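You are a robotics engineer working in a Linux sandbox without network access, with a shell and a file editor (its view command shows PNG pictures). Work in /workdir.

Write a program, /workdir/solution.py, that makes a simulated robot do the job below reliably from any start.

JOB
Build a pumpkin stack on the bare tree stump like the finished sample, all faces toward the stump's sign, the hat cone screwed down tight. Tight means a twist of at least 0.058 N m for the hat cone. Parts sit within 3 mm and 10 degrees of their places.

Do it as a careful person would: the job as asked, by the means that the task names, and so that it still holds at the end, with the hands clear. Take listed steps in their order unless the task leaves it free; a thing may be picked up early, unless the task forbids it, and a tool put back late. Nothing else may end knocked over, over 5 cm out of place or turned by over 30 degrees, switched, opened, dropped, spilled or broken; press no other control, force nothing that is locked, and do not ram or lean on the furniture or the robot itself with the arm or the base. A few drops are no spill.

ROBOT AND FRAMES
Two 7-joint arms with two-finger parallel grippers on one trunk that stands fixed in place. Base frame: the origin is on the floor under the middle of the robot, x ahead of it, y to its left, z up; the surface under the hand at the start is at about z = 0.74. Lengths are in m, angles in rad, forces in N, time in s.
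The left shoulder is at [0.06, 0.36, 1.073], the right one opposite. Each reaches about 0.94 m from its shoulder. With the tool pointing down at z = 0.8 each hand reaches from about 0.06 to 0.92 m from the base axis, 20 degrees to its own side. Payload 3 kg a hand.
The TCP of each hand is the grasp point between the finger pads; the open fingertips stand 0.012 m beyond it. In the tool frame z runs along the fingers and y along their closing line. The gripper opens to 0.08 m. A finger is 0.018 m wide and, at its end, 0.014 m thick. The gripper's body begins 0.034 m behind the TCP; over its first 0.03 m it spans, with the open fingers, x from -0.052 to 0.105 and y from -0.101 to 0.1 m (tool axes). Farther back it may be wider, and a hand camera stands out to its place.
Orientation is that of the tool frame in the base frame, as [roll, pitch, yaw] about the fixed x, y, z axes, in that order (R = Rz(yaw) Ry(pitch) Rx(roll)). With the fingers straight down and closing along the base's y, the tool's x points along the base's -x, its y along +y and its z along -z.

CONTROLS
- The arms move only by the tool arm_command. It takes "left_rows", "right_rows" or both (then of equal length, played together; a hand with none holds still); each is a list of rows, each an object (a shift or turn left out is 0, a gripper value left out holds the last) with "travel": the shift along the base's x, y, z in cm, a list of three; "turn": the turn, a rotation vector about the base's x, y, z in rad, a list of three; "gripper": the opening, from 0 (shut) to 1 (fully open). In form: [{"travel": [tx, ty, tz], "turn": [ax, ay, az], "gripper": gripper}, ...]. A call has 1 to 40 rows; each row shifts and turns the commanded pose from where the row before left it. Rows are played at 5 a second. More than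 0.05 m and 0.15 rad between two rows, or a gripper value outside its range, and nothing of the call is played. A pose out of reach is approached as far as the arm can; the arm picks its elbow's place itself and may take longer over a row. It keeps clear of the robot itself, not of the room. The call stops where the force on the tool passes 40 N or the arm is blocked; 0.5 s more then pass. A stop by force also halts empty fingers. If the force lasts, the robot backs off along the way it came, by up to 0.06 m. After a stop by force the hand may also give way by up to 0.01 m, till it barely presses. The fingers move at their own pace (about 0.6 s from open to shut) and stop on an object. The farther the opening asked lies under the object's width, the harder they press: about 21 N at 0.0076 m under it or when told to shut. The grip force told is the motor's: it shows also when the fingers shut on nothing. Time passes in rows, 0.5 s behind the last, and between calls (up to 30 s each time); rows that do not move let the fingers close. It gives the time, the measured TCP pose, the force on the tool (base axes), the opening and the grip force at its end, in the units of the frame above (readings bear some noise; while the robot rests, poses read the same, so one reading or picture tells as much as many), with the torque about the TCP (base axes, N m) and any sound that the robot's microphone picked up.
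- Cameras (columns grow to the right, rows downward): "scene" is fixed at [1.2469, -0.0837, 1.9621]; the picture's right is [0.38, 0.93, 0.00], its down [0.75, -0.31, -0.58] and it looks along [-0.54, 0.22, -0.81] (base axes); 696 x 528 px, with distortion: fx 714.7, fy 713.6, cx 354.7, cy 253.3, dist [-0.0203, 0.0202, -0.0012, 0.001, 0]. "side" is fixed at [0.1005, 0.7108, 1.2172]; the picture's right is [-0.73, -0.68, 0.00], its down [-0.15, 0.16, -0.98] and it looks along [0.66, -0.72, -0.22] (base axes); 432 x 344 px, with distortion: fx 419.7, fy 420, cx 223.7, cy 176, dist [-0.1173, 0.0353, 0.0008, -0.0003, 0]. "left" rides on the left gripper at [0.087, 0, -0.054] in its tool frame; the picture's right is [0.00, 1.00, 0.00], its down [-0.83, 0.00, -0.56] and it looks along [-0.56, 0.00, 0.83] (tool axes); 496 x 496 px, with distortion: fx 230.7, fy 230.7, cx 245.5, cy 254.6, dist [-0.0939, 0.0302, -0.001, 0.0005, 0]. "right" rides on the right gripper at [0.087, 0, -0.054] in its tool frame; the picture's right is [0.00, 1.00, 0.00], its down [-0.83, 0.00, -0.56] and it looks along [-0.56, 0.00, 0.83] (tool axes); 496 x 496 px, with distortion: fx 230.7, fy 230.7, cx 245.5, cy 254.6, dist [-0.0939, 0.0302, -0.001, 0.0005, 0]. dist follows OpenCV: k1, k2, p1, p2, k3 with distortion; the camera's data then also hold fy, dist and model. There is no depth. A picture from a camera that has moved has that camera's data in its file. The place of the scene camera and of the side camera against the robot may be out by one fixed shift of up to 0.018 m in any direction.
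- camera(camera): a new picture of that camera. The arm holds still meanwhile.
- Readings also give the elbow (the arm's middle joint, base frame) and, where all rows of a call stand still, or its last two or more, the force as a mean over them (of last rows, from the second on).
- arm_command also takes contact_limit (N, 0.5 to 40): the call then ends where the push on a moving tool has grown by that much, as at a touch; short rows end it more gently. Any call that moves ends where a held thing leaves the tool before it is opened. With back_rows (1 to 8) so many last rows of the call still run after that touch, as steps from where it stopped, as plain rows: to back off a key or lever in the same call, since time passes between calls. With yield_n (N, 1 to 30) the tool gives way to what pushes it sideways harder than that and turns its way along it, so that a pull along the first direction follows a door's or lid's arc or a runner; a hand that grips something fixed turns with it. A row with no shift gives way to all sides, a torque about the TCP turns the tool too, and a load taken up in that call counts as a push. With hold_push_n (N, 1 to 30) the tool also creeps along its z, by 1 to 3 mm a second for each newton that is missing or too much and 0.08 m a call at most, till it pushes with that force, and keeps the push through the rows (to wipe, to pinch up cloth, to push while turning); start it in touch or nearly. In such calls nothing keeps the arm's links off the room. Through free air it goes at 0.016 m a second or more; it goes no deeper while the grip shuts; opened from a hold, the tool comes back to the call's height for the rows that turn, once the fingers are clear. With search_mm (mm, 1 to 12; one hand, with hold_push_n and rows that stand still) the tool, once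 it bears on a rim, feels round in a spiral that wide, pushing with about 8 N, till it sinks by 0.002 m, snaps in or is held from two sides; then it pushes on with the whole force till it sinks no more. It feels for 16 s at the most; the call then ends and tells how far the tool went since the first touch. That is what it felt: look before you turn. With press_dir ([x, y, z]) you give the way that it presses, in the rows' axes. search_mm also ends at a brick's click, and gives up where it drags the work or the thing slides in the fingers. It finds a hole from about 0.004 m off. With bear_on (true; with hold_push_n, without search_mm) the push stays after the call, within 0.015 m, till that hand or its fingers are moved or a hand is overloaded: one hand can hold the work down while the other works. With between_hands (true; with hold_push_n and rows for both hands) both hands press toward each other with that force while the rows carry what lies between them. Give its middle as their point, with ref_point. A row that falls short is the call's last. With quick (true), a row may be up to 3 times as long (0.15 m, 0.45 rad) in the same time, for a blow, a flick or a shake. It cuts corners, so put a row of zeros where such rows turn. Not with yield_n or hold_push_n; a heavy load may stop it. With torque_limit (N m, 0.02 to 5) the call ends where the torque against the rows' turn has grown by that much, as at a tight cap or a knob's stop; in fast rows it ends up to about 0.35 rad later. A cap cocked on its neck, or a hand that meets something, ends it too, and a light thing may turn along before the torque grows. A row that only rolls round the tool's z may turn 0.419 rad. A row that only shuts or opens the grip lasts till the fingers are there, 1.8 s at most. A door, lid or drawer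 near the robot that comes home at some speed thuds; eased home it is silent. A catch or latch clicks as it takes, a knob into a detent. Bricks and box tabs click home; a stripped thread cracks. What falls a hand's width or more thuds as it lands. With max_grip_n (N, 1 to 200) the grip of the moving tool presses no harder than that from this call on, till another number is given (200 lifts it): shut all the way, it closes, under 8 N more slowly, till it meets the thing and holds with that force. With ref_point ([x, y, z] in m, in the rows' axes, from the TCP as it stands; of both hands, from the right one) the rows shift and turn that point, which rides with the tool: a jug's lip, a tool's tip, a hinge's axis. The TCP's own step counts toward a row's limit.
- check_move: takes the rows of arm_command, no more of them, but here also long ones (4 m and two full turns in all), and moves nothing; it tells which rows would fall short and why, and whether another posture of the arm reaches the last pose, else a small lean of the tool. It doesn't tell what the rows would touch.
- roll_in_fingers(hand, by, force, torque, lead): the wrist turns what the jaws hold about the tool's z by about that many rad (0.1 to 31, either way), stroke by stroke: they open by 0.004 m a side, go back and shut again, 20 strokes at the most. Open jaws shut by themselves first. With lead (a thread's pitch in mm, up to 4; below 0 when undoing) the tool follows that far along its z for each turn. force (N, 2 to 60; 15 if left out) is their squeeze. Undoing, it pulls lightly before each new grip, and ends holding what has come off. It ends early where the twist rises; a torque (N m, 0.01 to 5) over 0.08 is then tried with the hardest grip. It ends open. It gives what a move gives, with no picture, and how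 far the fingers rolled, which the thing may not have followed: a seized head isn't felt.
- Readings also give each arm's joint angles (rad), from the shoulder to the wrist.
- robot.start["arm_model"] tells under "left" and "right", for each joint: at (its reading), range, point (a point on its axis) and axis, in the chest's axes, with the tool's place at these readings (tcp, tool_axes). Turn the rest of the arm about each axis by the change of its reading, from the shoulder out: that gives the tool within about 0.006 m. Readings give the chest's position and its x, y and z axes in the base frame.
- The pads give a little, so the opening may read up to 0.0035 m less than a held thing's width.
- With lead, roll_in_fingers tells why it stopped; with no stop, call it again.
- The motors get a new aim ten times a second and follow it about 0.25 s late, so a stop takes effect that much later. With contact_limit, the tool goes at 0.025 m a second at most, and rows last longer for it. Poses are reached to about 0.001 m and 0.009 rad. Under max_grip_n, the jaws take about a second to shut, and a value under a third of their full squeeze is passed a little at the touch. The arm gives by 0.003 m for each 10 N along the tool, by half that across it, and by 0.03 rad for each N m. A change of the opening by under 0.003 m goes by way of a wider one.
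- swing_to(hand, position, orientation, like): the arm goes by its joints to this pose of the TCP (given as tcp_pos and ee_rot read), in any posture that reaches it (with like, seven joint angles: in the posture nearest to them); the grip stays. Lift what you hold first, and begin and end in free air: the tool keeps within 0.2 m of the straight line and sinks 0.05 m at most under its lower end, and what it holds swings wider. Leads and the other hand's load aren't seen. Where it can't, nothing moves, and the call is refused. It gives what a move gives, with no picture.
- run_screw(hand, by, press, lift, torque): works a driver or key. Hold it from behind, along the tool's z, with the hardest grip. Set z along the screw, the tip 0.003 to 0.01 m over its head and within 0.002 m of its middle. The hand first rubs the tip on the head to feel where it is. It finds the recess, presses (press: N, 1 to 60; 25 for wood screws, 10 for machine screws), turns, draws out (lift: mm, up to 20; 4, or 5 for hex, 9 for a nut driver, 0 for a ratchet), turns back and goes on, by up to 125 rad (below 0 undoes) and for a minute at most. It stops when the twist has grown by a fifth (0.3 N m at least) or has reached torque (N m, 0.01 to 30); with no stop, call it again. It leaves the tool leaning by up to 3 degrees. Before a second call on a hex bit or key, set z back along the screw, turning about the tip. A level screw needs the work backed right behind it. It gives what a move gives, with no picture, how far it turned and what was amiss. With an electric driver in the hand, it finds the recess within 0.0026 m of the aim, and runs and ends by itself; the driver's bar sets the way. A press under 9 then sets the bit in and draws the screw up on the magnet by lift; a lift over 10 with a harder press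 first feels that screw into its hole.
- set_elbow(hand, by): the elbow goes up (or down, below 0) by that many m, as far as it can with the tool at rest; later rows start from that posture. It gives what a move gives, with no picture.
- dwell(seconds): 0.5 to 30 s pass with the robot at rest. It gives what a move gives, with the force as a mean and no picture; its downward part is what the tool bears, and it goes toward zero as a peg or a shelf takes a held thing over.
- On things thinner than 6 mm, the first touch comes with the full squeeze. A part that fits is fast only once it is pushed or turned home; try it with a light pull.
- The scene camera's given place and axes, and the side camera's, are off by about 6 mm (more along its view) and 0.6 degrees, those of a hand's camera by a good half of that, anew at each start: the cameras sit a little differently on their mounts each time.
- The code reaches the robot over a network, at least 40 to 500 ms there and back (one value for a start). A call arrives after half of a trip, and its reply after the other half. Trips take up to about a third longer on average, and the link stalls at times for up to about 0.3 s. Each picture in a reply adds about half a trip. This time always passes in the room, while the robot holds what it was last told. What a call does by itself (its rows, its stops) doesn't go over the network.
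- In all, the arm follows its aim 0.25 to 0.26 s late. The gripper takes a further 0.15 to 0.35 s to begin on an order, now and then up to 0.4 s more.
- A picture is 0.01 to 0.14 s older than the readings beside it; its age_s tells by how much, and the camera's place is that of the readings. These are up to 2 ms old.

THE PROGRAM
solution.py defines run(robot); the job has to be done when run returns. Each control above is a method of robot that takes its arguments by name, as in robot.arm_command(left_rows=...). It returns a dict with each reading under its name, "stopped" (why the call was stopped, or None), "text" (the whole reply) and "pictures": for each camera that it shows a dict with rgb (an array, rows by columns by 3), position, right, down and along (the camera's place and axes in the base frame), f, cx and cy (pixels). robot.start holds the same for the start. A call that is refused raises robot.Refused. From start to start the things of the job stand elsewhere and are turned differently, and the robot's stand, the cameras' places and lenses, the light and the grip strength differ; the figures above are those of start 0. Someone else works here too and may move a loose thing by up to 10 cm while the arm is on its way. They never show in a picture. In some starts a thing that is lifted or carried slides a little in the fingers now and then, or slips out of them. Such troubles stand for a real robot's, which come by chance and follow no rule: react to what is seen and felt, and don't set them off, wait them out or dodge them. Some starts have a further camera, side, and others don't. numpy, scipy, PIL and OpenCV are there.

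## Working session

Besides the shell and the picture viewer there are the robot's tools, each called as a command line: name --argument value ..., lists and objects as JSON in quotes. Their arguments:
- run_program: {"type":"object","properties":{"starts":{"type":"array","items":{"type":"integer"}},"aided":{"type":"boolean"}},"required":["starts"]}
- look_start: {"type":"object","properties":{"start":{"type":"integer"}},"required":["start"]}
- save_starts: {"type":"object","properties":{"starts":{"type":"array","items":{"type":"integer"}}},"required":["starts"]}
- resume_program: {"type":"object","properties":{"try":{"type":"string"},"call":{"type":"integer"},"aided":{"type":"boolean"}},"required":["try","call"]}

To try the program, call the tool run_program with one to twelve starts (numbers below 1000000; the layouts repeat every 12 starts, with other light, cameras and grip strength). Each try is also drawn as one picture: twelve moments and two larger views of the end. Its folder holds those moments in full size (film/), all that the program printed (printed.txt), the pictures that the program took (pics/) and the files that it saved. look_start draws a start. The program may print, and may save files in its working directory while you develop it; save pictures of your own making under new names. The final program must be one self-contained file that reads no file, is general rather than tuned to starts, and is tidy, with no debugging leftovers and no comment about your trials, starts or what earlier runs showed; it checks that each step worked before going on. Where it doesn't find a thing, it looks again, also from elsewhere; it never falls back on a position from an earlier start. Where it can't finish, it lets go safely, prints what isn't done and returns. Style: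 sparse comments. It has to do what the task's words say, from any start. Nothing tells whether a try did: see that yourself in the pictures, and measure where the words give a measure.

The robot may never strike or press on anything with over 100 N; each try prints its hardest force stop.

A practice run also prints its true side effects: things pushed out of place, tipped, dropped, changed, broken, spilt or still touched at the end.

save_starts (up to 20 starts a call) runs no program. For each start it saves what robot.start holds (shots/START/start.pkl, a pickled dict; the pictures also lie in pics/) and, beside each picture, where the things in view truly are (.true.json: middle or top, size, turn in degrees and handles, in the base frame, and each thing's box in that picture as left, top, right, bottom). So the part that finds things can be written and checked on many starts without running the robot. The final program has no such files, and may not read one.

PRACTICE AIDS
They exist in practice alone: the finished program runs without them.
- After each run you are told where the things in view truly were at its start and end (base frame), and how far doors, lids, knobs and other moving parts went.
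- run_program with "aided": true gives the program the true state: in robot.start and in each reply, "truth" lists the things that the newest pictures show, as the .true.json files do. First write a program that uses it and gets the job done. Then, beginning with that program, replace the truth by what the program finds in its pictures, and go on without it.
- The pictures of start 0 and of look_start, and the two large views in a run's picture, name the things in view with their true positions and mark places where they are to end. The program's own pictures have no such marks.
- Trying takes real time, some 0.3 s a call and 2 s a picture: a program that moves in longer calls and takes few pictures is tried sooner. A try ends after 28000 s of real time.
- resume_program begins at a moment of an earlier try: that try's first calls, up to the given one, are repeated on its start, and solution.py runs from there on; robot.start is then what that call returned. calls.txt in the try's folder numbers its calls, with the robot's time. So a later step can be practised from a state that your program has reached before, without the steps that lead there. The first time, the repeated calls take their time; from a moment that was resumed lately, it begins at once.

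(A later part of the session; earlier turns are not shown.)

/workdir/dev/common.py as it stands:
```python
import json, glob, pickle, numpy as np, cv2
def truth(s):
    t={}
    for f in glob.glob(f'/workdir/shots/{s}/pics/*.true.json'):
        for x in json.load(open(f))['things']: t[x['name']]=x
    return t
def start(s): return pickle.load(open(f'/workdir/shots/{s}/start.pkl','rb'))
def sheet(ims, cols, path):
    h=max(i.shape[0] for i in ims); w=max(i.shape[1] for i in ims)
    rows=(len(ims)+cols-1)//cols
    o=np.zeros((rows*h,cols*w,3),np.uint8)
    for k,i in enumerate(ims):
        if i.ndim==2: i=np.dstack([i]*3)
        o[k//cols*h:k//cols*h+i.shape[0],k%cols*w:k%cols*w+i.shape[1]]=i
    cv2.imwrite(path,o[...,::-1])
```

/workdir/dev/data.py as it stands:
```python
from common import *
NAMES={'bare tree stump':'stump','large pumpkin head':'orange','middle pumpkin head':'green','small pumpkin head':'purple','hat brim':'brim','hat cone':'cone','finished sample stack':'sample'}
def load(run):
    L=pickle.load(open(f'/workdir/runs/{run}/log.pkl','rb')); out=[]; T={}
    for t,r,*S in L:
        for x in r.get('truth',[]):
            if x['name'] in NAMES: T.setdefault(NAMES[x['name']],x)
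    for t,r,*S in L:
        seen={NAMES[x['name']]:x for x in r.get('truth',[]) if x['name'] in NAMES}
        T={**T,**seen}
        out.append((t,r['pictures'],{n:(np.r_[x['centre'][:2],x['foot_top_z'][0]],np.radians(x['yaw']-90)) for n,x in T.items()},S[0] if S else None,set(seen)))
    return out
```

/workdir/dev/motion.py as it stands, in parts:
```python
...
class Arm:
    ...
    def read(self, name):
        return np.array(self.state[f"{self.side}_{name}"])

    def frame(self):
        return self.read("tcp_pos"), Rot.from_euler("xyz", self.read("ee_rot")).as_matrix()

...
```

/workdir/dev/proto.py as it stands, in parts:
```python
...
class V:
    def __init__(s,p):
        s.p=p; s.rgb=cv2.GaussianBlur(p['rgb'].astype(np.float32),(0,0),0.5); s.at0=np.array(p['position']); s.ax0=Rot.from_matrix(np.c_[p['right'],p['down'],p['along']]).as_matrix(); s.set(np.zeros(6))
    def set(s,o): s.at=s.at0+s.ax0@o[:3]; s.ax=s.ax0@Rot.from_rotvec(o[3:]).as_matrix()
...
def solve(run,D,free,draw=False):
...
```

View /workdir/dev/a.png

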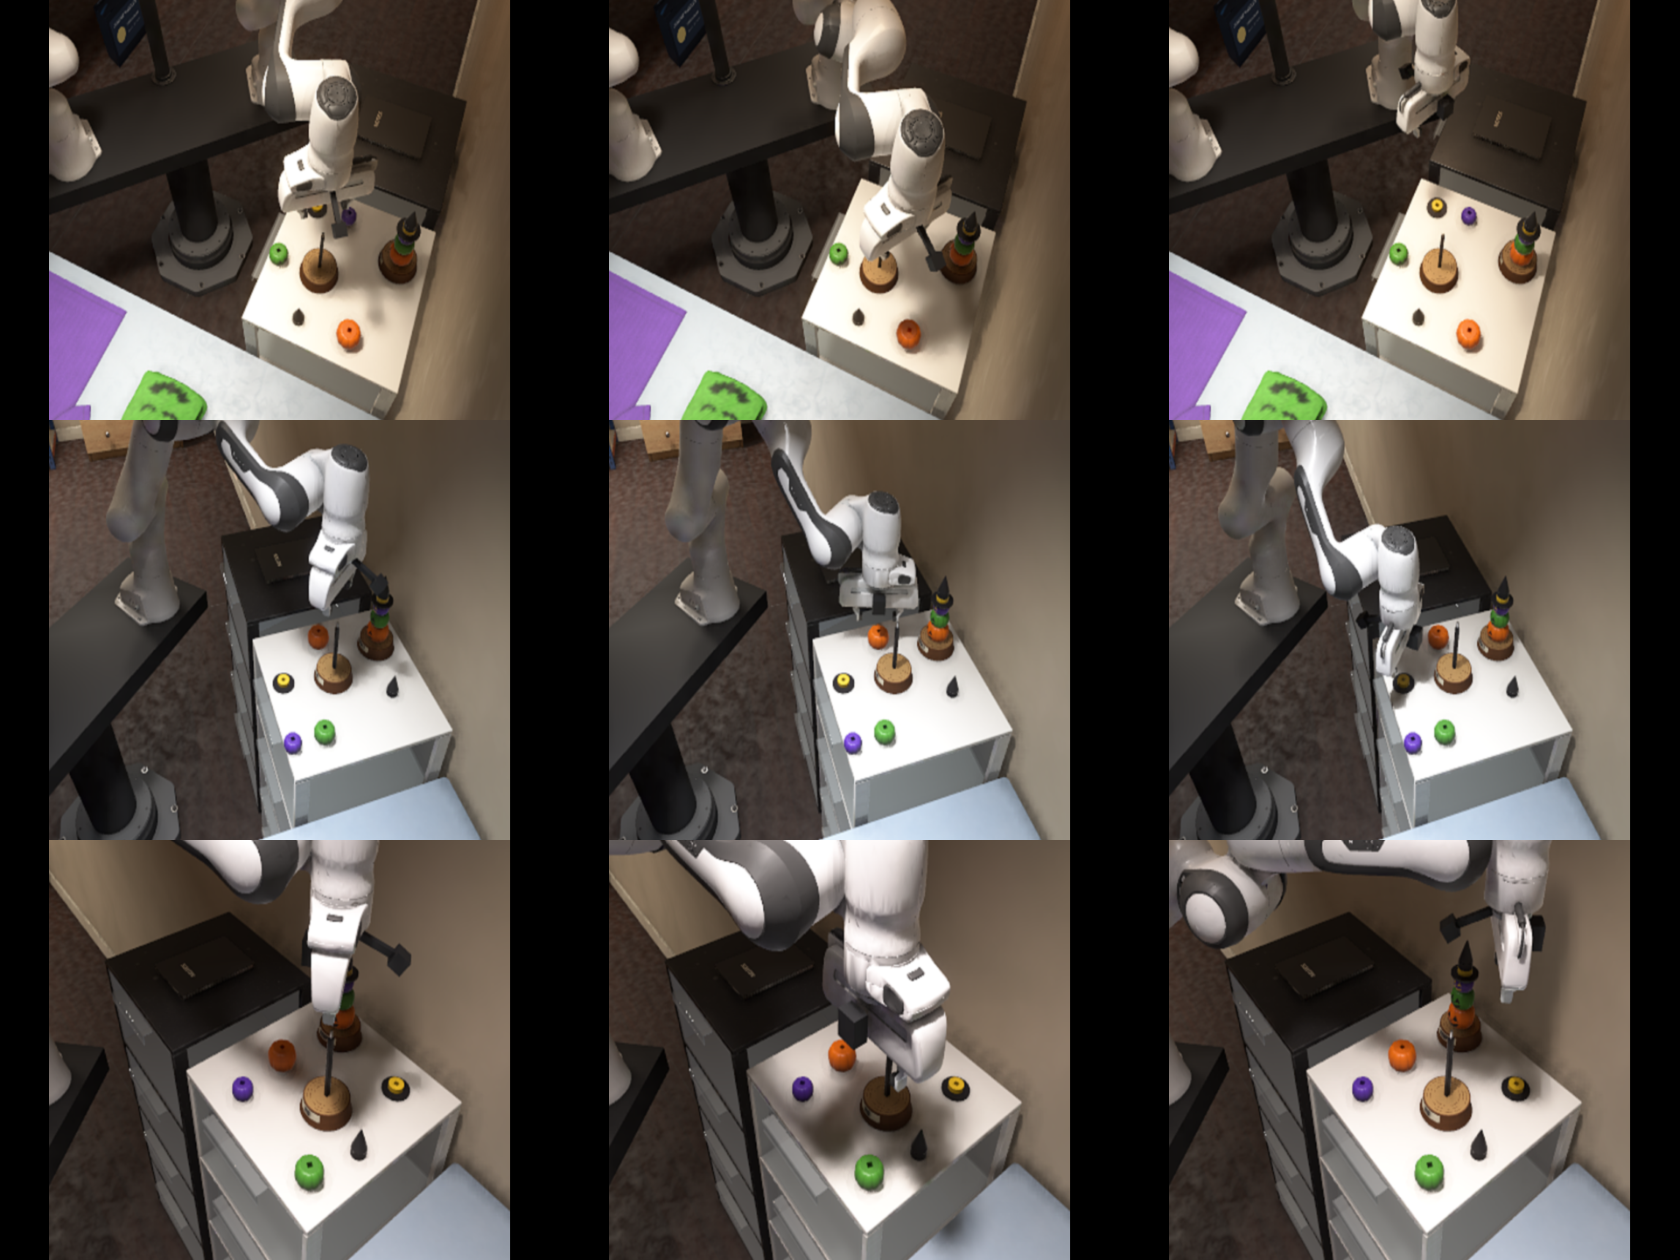

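```bash
mkdir -p /workdir/src && cd /workdir/src && cat > a_base.py <<'E'
import itertools

import cv2
import numpy as np
from scipy import ndimage
from scipy.spatial.transform import Rotation as Rot

TAU = 2 * np.pi
UP = np.array([0.0, 0.0, 1.0])
ROUND = np.radians(np.arange(360.0))


def wrap(angle, period=TAU):
    return (angle + period / 2) % period - period / 2


def norm(v):
    return np.linalg.norm(v, axis=-1)


def unit(v):
    return v / (norm(v)[..., None] + 1e-12)


def dot(a, b):
    return np.einsum("...i,...i", a, b)


def heading(angle):
    return np.stack([np.cos(angle), np.sin(angle), np.zeros_like(angle)], -1)


def bearing(v):
    return np.arctan2(v[..., 1], v[..., 0])


def turned(rotvec):
    return Rot.from_rotvec(rotvec).as_matrix()


def grid(*ranges):
    return np.stack(np.meshgrid(*ranges, indexing="ij"), -1).reshape(-1, len(ranges))


class Frame:
    def __init__(self, at, axes=np.eye(3)):
        self.at, self.axes = np.array(at, float), axes

    def __matmul__(self, inner):
        return Frame(self.outer(inner.at), self.axes @ inner.axes)

    def inverse(self):
        return Frame(-self.at @ self.axes, self.axes.T)

    def outer(self, points):
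        return points @ self.axes.T + self.at

    def inner(self, points):
        return (points - self.at) @ self.axes

    def nudged(self, twist):
        return self @ Frame(twist[:3], turned(twist[3:]))

    def facing(self, yaw):
        return Frame(self.at, turned(UP * yaw))

    @property
    def yaw(self):
        return bearing(self.axes[:, 0])


E
cat > b_things.py <<'E'
POST_TOP, STUD_TOP = 0.146, 0.158
DARK = (-0.35, -0.35, -0.3)
# Ranges of hue in degrees and of saturation.
PAINTS = {"orange": (8, 29, 0.62, 1), "green": (70, 140, 0.3, 1), "purple": (240, 305, 0.25, 1),
          "brim": (37, 68, 0.36, 1), "stump": (22, 42, 0.3, 0.7), "cone": (0, 360, 0, 0.5)}


def ring(radius, z, count=48):
    return heading(np.linspace(0, TAU, count, endpoint=False)) * radius + UP * z


def lathe(*profile):
    return np.concatenate([ring(radius, z) for radius, z in profile])


def square(width, *levels):
    return grid([-width / 2, width / 2], [-width / 2, width / 2], levels)


def balls(size, z, radius=0.0, count=1):
    return np.c_[ring(radius, z, count), np.full(count, size)]


class Thing:
    """A shape round the z axis with its foot at the origin and its front toward x.

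    Outlines are convex point sets, each with the colour step from outside to inside it; later
    ones cover earlier ones. The bulk is a set of balls that blocks sight and motion.
    """

    def __init__(self, name, height, grip_height, grip_width, outlines, bulk, painted=0):
        self.name, self.height, self.grip_height, self.grip_width = name, height, grip_height, grip_width
        self.outlines, self.bulk, self.painted = outlines, np.concatenate(bulk), outlines[painted][0]
        self.radius = outlines[0][0][:, 0].max()
        self.frame, self.views, self.front_known = None, [], False

    def put(self, frame):
        self.frame, self.views = frame, []

    def middle(self):
        return self.frame.outer(UP * self.height / 2)


class Pumpkin(Thing):
    def __init__(self, name, radius, height, step, hole_step):
        def girth(u):
            return radius * (1 - 0.3 * abs(u) ** 2.66)

        u = np.sin(np.linspace(-1.4, 1.4, 15)) / np.sin(1.4)
        outlines = [(lathe(*zip(girth(u), (1 + u) * height / 2)), step), (square(0.0087, height), hole_step)]
        super().__init__(name, height, max(height / 2, 0.0175), 2 * radius, outlines, [balls(radius, height / 2)])
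        u = np.linspace(-0.1, 0.65, 12)[:, None]
        self.skin = np.stack([ring(girth(v), (1 + v) * height / 2, 360) for v in u[:, 0]])
        self.front = (u > 0) & (abs(abs(wrap(ROUND)) - 0.335) < 0.22 * (1 - u / 0.55))

    def marked(self, colours, seen):
        paint = np.maximum(colours @ self.outlines[0][1], 0)
        paint = np.where(seen, paint, np.median(paint[seen]))
        return 1.4 * (1 - (paint + 2) / (ndimage.grey_closing(paint, (1, 41), mode="wrap") + 2))


class Stump(Thing):
    def __init__(self):
        outlines = [(lathe((0.0497, 0), (0.0426, 0.03)), DARK), (lathe((0.0426, 0.03)), (1, 0, -1)),
                    (square(0.0078, 0.03, POST_TOP), DARK)]
        bulk = [balls(0.019, 0.013, 0.033, 12)] + [balls(0.0065, z) for z in np.linspace(0.03, 0.152, 13)]
        super().__init__("stump", 0.03, POST_TOP - 0.008, 0.008, outlines, bulk, painted=1)
        z = np.array([0.005, 0.007, 0.009, 0.017, 0.019, 0.021])[:, None]
        self.skin = np.stack([ring(0.0497 - 0.237 * v, v, 360) for v in z[:, 0]])
        off = abs(wrap(ROUND))
        self.front = (z > 0.013) * (off > 0.3) * np.clip(np.degrees(0.646 - off) + 0.5, 0, 1)

    def marked(self, colours, seen):
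        light = colours[..., 1:].mean(-1)
        bark = light[:3].min(0)
        rise = np.where(seen, light - bark, 0)
        return rise / np.maximum(ndimage.maximum_filter(rise, (1, 13), mode="wrap"), 1.2 * bark + 4)


def make_parts():
    brim = [(lathe((0.028, 0), (0.028, 0.004)), DARK), (lathe((0.0148, 0.004), (0.0148, 0.014)), (0.6, 0.4, -1)),
            (square(0.0086, 0.014), (-0.5, -0.5, 0.5))]
    cone = [(lathe((0.0144, 0), (0.014, 0.0126), (0.0014, 0.05)), DARK)]
    return [Pumpkin("orange", 0.0276, 0.040, (1, -0.7, -0.3), (-0.6, -0.3, -0.1)),
            Pumpkin("green", 0.0234, 0.034, (-0.6, 1.2, -0.6), DARK),
            Pumpkin("purple", 0.0194, 0.029, (0.2, -1, 0.8), DARK),
            Thing("brim", 0.014, 0.0175, 0.029, brim, [balls(0.008, 0, 0.022, 10), balls(0.017, 0.003)], painted=1),
            Thing("cone", 0.05, 0.018, 0.028, cone, [balls(0.016, 0.008), balls(0.011, 0.027), balls(0.007, 0.044)])]


def bulk_of(things):
    placed = [np.c_[t.frame.outer(t.bulk[:, :3]), t.bulk[:, 3]] for t in things if t.frame]
    return np.concatenate(placed + [np.zeros((0, 4))])


E
cat > c_view.py <<'E'
def past_hand(eye, points, width):
    """Whether points are seen past the fingers and the palm; all in the tool frame."""
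    way = points - eye
    cut = eye + way * (eye[0] / np.maximum(-way[..., :1], 1e-6))
    finger = (cut[..., 2] < 0.023) & (abs(abs(cut[..., 1]) - width / 2 - 0.015) < 0.021)
    return (points[..., 0] > 0.012) | ~(finger | (cut[..., 2] < -0.024))


def past_bulk(eye, points, bulk):
    way, centres = points - eye, bulk[:, :3] - eye
    along = unit(way) @ np.swapaxes(centres, -1, -2)
    nearest = np.clip(along, 0, norm(way)[..., None])
    return (dot(centres, centres)[..., None, :] + nearest * (nearest - 2 * along) > bulk[:, 3] ** 2).all(-1)


def painted(name, colours):
    hue, saturation, _ = cv2.cvtColor(colours.reshape(1, -1, 3), cv2.COLOR_RGB2HSV)[0].T
    low, high, pale, rich = PAINTS[name]
    return ((hue >= low) & (hue <= high) & (saturation >= pale) & (saturation <= rich)).reshape(colours.shape[:-1])


class View:
    def __init__(self, picture, mount=np.zeros(6), tool=None, width=0.08):
        self.rgb = cv2.GaussianBlur(picture["rgb"].astype(np.float32), (0, 0), 0.5)
        axes = Rot.from_matrix(np.c_[picture["right"], picture["down"], picture["along"]]).as_matrix()
        self.given, self.mount, self.tool, self.width = Frame(picture["position"], axes), mount, tool, width
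        self.focus = np.array([picture["f"], picture.get("fy", picture["f"])])
        self.centre = np.array([picture["cx"], picture["cy"]])
        self.distortion = picture.get("dist", np.zeros(5))

    @property
    def eye(self):
        return self.given.nudged(self.mount)

    def project(self, points, mount_change=0):
        local = self.given.nudged(self.mount + mount_change).inner(points)
        x, y = (np.clip(local[..., k] / np.maximum(local[..., 2], 1e-4), -1.6, 1.6) for k in (0, 1))
        k1, k2, p1, p2, k3 = self.distortion
        r = np.minimum(x * x + y * y, 1.3 * dot(self.centre / self.focus, self.centre / self.focus))
        scale = 1 + r * (k1 + r * (k2 + r * k3)) + 2 * (p1 * y + p2 * x)
        return np.stack([x * scale + p2 * r, y * scale + p1 * r], -1) * self.focus + self.centre

    def sample(self, pixels):
        return cv2.remap(self.rgb, pixels.astype(np.float32), None, cv2.INTER_CUBIC, borderMode=cv2.BORDER_REPLICATE)

    def colours(self, points):
        pixels = np.clip(self.project(points).round().astype(int), 0, np.array(self.rgb.shape[1::-1]) - 1)
        return self.rgb[pixels[..., 1], pixels[..., 0]]

    def sees(self, points, bulk=np.zeros((0, 4))):
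        pixels, eye = self.project(points), self.eye.at
        seen = ((pixels > 4) & (pixels < np.array(self.rgb.shape[1::-1]) - 5)).all(-1)
        if self.tool:
            seen &= past_hand(self.tool.inner(eye), self.tool.inner(points), self.width)
        return seen & past_bulk(eye, points, bulk)

    def match(self, thing, feet, bulk, axes=np.eye(3)):
        """For each foot: the share of the thing's rim that shows its paint inside and not outside."""
        shape = thing.painted @ axes.T
        ray = unit(feet + shape.mean(0) - self.eye.at)
        across = unit(np.cross(ray, UP))
        spokes = ring(1, 0, 16)[:, :2] @ np.stack([across, np.cross(ray, across)], 1)
        corners = shape[::2][np.argmax(spokes @ shape[::2].T, -1)]
        rim = feet[:, None] + (2 * corners + np.roll(corners, 1, 1) + np.roll(corners, -1, 1)) / 4
        inside, outside = self.colours(rim - 0.0035 * spokes), self.colours(rim + 0.0045 * spokes)
        if thing.name == "cone":
            edge = inside.max(-1) < 0.6 * outside.max(-1)
        else:
            edge = ~painted(thing.name, outside) | (outside.max(-1) < 0.65 * inside.max(-1))
        return (painted(thing.name, inside) & edge & self.sees(rim, bulk)).mean(1)

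    def search(self, thing, feet, bulk):
        probes = feet[:, None] + ring(0.6 * thing.painted[:, 0].max(), thing.painted[:, 2].mean(), 4)
        colours = self.colours(probes)
        likely = painted(thing.name, colours) & ((colours.max(-1) < 110) | (thing.name != "cone"))
        likely = np.flatnonzero(likely.sum(1) > 1)
        scores = np.zeros(len(feet))
        for k in range(0, len(likely), 1000):
            scores[likely[k:k + 1000]] = self.match(thing, feet[likely[k:k + 1000]], bulk)
        return scores

    def trace(self, thing, bulk, reach):
        """Points of the thing's outlines, the pixels where their edges show, and the edges' normals."""
        found, covers = [], []
        for shape, step in reversed(thing.outlines):
            flat = self.project(thing.frame.outer(shape))
            order = cv2.convexHull(flat.astype(np.float32), returnPoints=False)[:, 0]
            if len(order) < 3:
                continue
            after = np.roll(order, -1)
            lengths, normals = norm(flat[after] - flat[order]), unit((flat[after] - flat[order])[:, ::-1] * [1, -1])
            ends = np.cumsum(lengths)
            stations = np.arange(0, ends[-1], max(1.5, ends[-1] / 80))
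            side = np.searchsorted(ends, stations).clip(0, len(ends) - 1)
            left = ends[side] - stations
            points = shape[after[side]] + (shape[order] - shape[after])[side] * (left / lengths[side])[:, None]
            pixels, normal = self.project(thing.frame.outer(points)), normals[side]
            good = self.sees(thing.frame.outer(points), bulk)
            if len(shape) < 10:
                good &= np.minimum(left, lengths[side] - left) > 1.5
            for cover, offsets in covers:
                good &= (pixels @ cover.T - offsets).max(1) > 2.5
            covers.append((normals, dot(flat[order], normals)))
            shifts = np.arange(-reach - 1.5, reach + 1.6, 0.5)
            profile = self.sample(pixels[:, None] + normal[:, None] * shifts[:, None]) @ step
            fall, shifts = profile[:, :-4] - profile[:, 4:], shifts[3:-3]
            best = np.argmax(fall[:, 1:-1] * np.exp(-0.5 * (shifts / reach) ** 2), 1)
            before, peak, behind = (fall[np.arange(len(best)), best + k] for k in range(3))
            shift = shifts[best] + 0.25 * np.clip((before - behind) / np.minimum(before - 2 * peak + behind, -1e-6), -3, 3)
            found.append(np.c_[points, pixels + normal * shift[:, None], normal][good & (peak > 5)])
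        return np.split(np.concatenate(found + [np.zeros((0, 7))]), [3, 5], 1)

    def front_votes(self, thing, bulk):
        """Evidence for each whole degree of yaw that the face or sign is there, and how much was on view."""
        skin = thing.frame.outer(thing.skin)
        normals = unit(np.cross(np.roll(skin, -1, 1) - np.roll(skin, 1, 1), np.gradient(skin, axis=0)))
        weight = sharpness(self.eye.at, skin, normals) * self.sees(skin, bulk)
        if not weight.any():
            return np.zeros((2, 360))
        marked = np.clip(thing.marked(self.sample(self.project(skin)), weight > 0), 0, 1)
        spectrum = np.fft.rfft([weight * (2 * marked - 1), weight]) * np.fft.rfft(thing.front / thing.front.sum()).conj()
        return np.fft.irfft(spectrum.sum(1))


def sharpness(eye, points, normals):
    way = eye - points
    return np.clip((dot(unit(way), normals) - 0.25) * 0.3 / np.maximum(norm(way), 0.15), 0, 1)


def fit(sights, modes, reaches):
    """Shift the camera's mount and the things until their outlines lie on the edges in the views.

    sights lists (thing, views, bulk that may hide it); each mode holds a twist, one standard
    deviation long, for the mount and for each thing.
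    """
    def misses(step):
        mount, *twists = np.tensordot(step, modes, 1)
        return np.concatenate([dot(view.project(sights[k][0].frame.nudged(twists[k]).outer(points), mount) - pixels, normals)
                               for k, view, (points, pixels, normals) in edges])

    total, identity = np.zeros(len(modes)), np.eye(len(modes))
    for reach in reaches:
        edges = [(k, view, view.trace(thing, bulk, reach)) for k, (thing, views, bulk) in enumerate(sights) for view in views]
        step, miss = 0 * total, misses(0 * total)
        slopes = np.stack([(misses(0.01 * mode) - miss) / 0.01 for mode in identity], 1)
        for _ in range(10):
            weighted = slopes.T / (1 + ((miss + slopes @ step) / (0.25 * reach)) ** 2)
            step = -np.linalg.solve(weighted @ slopes + identity, weighted @ miss + total)
        total += step
        mount, *twists = np.tensordot(step, modes, 1)
        edges[0][1].mount += mount
        for (thing, _, _), twist in zip(sights, twists):
            thing.frame = thing.frame.nudged(twist)
    return miss + slopes @ step


E
cat > /workdir/dev/lib.py <<'E'
import glob
for _f in sorted(glob.glob('/workdir/src/[a-y]_*.py')): exec(compile(open(_f).read(),_f,'exec'))
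from data import load,NAMES
from common import truth,start,sheet,pickle
E
cd /workdir/dev; cat > t1.py <<'E'
from lib import *
import time
res={}
for s in range(12):
    L=load(f'006_start{s}')
    things=[Stump()]+make_parts(); z=np.r_[0,np.cumsum([t.height for t in things])]
    sample=Stump(); sample.name='sample'; sample.bulk=np.concatenate([t.bulk+[0,0,h,0.002] for t,h in zip(things,z)])
    t0=time.time()
    for i,(tag,pics,T,S,seen) in enumerate(L[1:]):
        side,p=list(pics.items())[0]
        v=View(p,tool=Frame(S[side+'_tcp_pos'],Rot.from_euler('xyz',S[side+'_ee_rot']).as_matrix()))
        sample.frame=Frame(T['sample'][0])
        c=T['sample'][0]+0.125*heading(T['sample'][1])+0.1*heading(T['sample'][1]+np.pi/2)
        feet=Frame(c).facing(T['sample'][1]).outer(grid(np.arange(-.2,.2,.003),np.arange(-.2,.2,.003),[0]))
        for t in things: t.frame=Frame(T[t.name][0])
        for t in things:
            b=bulk_of([sample]+[o for o in things if o is not t])
            sc=v.search(t,feet,b); d=norm(feet-t.frame.at)
            vis=v.sees(t.frame.outer(t.painted),b).mean()
            res.setdefault(t.name,[]).append((vis,sc[d<.015].max(),sc[d>.03].max(),s,i+1))
    print(s,round(time.time()-t0,1),end='; ')
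for n,r in res.items():
    r=np.array(r); ok=r[:,0]>.9
    print(n,ok.sum(),'true',np.percentile(r[ok,1],[0,2,5,10,25,50]).round(2),'false',np.percentile(r[:,2],[50,90,95,98,100]).round(2))
    print('   low',r[ok][np.argsort(r[ok,1])[:4],3:].astype(int).tolist(),'hi',r[np.argsort(-r[:,2])[:4],3:].astype(int).tolist())
E
python t1.py
```

```text
0 2.8; 1 2.5; 2 2.7; 3 2.5; 4 3.4; 5 2.9; 6 3.0; 7 2.7; 8 2.9; 9 2.9; 10 3.1; 11 2.7; stump 135 true [0.62 0.69 0.73 0.75 0.88 0.94] false [0.5  0.62 0.69 0.69 0.75]
   low [[5, 5], [0, 9], [5, 2], [4, 5]] hi [[0, 14], [6, 13], [1, 14], [0, 10]]
orange 135 true [0.81 0.92 0.94 1.   1.   1.  ] false [0.25 0.44 0.44 0.5  0.62]
   low [[7, 13], [9, 9], [9, 6], [5, 9]] hi [[0, 9], [6, 15], [5, 15], [7, 11]]
green 150 true [0.81 0.88 0.94 1.   1.   1.  ] false [0.19 0.44 0.5  0.56 0.75]
   low [[6, 13], [0, 11], [5, 3], [9, 17]] hi [[1, 11], [1, 13], [6, 17], [1, 5]]
purple 147 true [0.75 0.88 0.94 1.   1.   1.  ] false [0.   0.19 0.24 0.31 0.38]
   low [[8, 13], [1, 8], [5, 17], [8, 11]] hi [[6, 11], [10, 11], [1, 7], [0, 13]]
brim 132 true [0.25 1.   1.   1.   1.   1.  ] false [0.   0.12 0.25 0.62 0.75]
   low [[1, 1], [0, 1], [0, 3], [0, 2]] hi [[6, 11], [5, 11], [4, 11], [6, 12]]
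cone 135 true [0.69 0.73 0.88 0.94 1.   1.  ] false [0.5  0.69 0.69 0.75 0.81]
   low [[9, 10], [5, 13], [11, 11], [5, 17]] hi [[5, 17], [3, 4], [4, 6], [5, 6]]
```

```bash
cd /workdir/dev; python - <<'E'
s=open('t1.py').read()
s=s.replace("s,i+1))","s,i+1)); dbg[t.name,s,i+1]=(p['rgb'],v.project(feet[np.argmax(sc*(d>.03))]+t.painted),v.project(feet[np.argmax(sc*(d<.015))]+t.painted))").replace("res={}","res={};dbg={};ims=[]")
s+='''
    for k,rr in ((1,r[np.argsort(-r[:,2])[:5]]),(2,r[ok][np.argsort(r[ok,1])[:2]])):
        for q in rr:
            d=dbg[n,int(q[3]),int(q[4])]; u=d[k]; S=250/(np.ptp(u,axis=0).max()*1.5+30); lo=u.mean(0)-125/S
            im=cv2.warpAffine(d[0],np.c_[np.eye(2)*S,-lo*S],(250,250)); cv2.polylines(im,[cv2.convexHull(((u-lo)*S).astype(np.int32))],True,(255,0,0) if k==1 else (0,255,255)); ims.append(im)
sheet(ims,7,'a.png')
'''
open('t1.py','w').write(s)
E
python t1.py >/dev/null
```

```text
(no output)
```

View /workdir/dev/a.png

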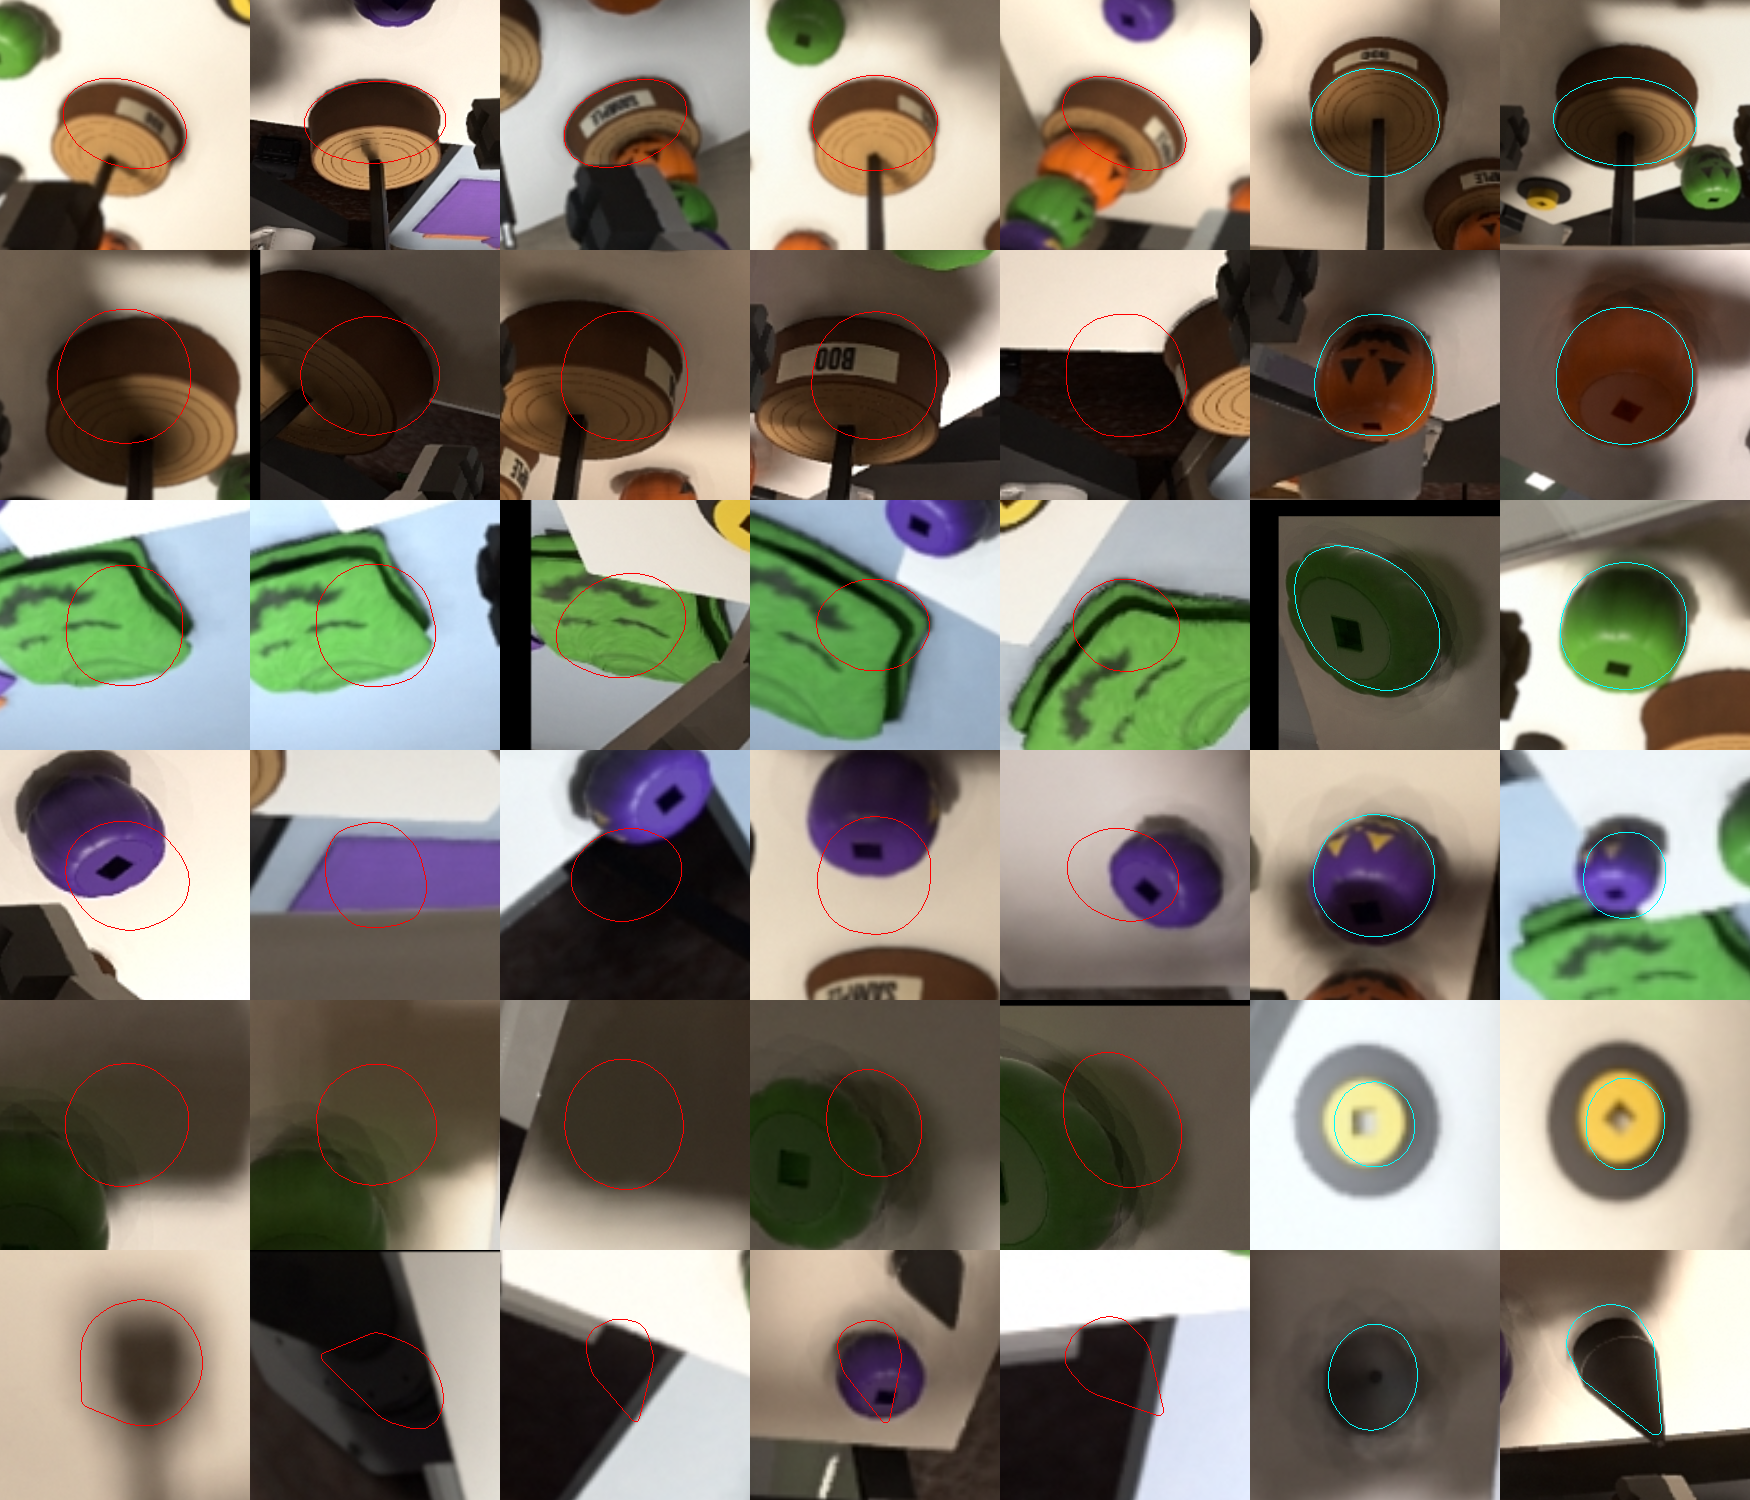

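```bash
cd /workdir/dev; python - <<'E'
s=open('../src/c_view.py').read()
a=s.index('        if thing.name == "cone":\n            edge'); b=s.index('        return (painted(thing.name, inside)')
s=s[:a]+'        edge = (inside - outside) @ thing.step > PAINTS[thing.name][4] * inside.max(-1) + 3\n'+s[b:]
s=s.replace("low, high, pale, rich = PAINTS","low, high, pale, rich, _ = PAINTS")
open('../src/c_view.py','w').write(s)
s=open('../src/b_things.py').read()
a=s.index('# Ranges of hue'); b=s.index('def ring')
s=s[:a]+'''# Range of hue in degrees, range of saturation, least relative step at the rim.
PAINTS = {"orange": (8, 29, 0.66, 1, 0.2), "green": (70, 140, 0.3, 1, 0.2), "purple": (240, 305, 0.25, 1, 0.2),
          "brim": (37, 68, 0.28, 1, 0.25), "stump": (23, 42, 0.3, 0.72, 0.1), "cone": (0, 360, 0, 0.5, 0.5)}


'''+s[b:]
s=s.replace("self.outlines, self.bulk, self.painted = outlines, np.concatenate(bulk), outlines[painted][0]","self.outlines, self.bulk = outlines, np.concatenate(bulk)\n        self.painted, self.step = outlines[painted]").replace("colours @ self.outlines[0][1]","colours @ self.step")
open('../src/b_things.py','w').write(s)
s=open('t1.py').read()
s=s.replace("sc=v.search(t,feet,b);","sc=v.search(t,feet,b)*np.all([norm(feet-o.frame.at)>o.radius+t.radius-.008 for o in [sample]+things if o is not t],0);")
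s=s.replace("np.arange(-.2,.2,.003)","np.arange(-.185,.185,.003)").replace("sc[d<.015].max()","sc[d<.015].max(initial=0)")
open('t1.py','w').write(s)
E
python t1.py
```

```text
0 3.8; 1 3.3; 2 3.3; 3 3.4; 4 4.6; 5 3.5; 6 3.6; 7 3.3; 8 3.4; 9 3.1; 10 3.2; 11 2.7; stump 135 true [0.69 0.75 0.88 0.88 0.94 0.94] false [0.25 0.38 0.44 0.44 0.56]
   low [[4, 15], [0, 9], [4, 7], [6, 14]] hi [[0, 14], [0, 10], [1, 14], [0, 2]]
orange 135 true [0.62 0.84 0.88 0.94 1.   1.  ] false [0.12 0.19 0.19 0.25 0.38]
   low [[7, 13], [4, 9], [6, 9], [1, 9]] hi [[8, 13], [7, 13], [8, 11], [7, 12]]
green 150 true [0.75 0.81 0.88 0.94 1.   1.  ] false [0.12 0.31 0.43 0.5  0.69]
   low [[0, 9], [2, 11], [2, 17], [6, 13]] hi [[1, 11], [6, 17], [1, 5], [6, 10]]
purple 147 true [0.75 0.87 0.94 1.   1.   1.  ] false [0.   0.12 0.19 0.25 0.31]
   low [[8, 13], [1, 8], [1, 6], [5, 17]] hi [[9, 10], [0, 13], [6, 9], [6, 11]]
brim 132 true [0.94 1.   1.   1.   1.   1.  ] false [0.   0.   0.06 0.12 0.25]
   low [[11, 3], [8, 1], [0, 1], [0, 2]] hi [[4, 11], [4, 9], [2, 11], [6, 13]]
cone 135 true [0.69 0.73 0.81 0.94 1.   1.  ] false [0.38 0.5  0.56 0.69 0.81]
   low [[9, 10], [5, 13], [11, 11], [11, 9]] hi [[5, 17], [7, 9], [10, 14], [10, 13]]
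```

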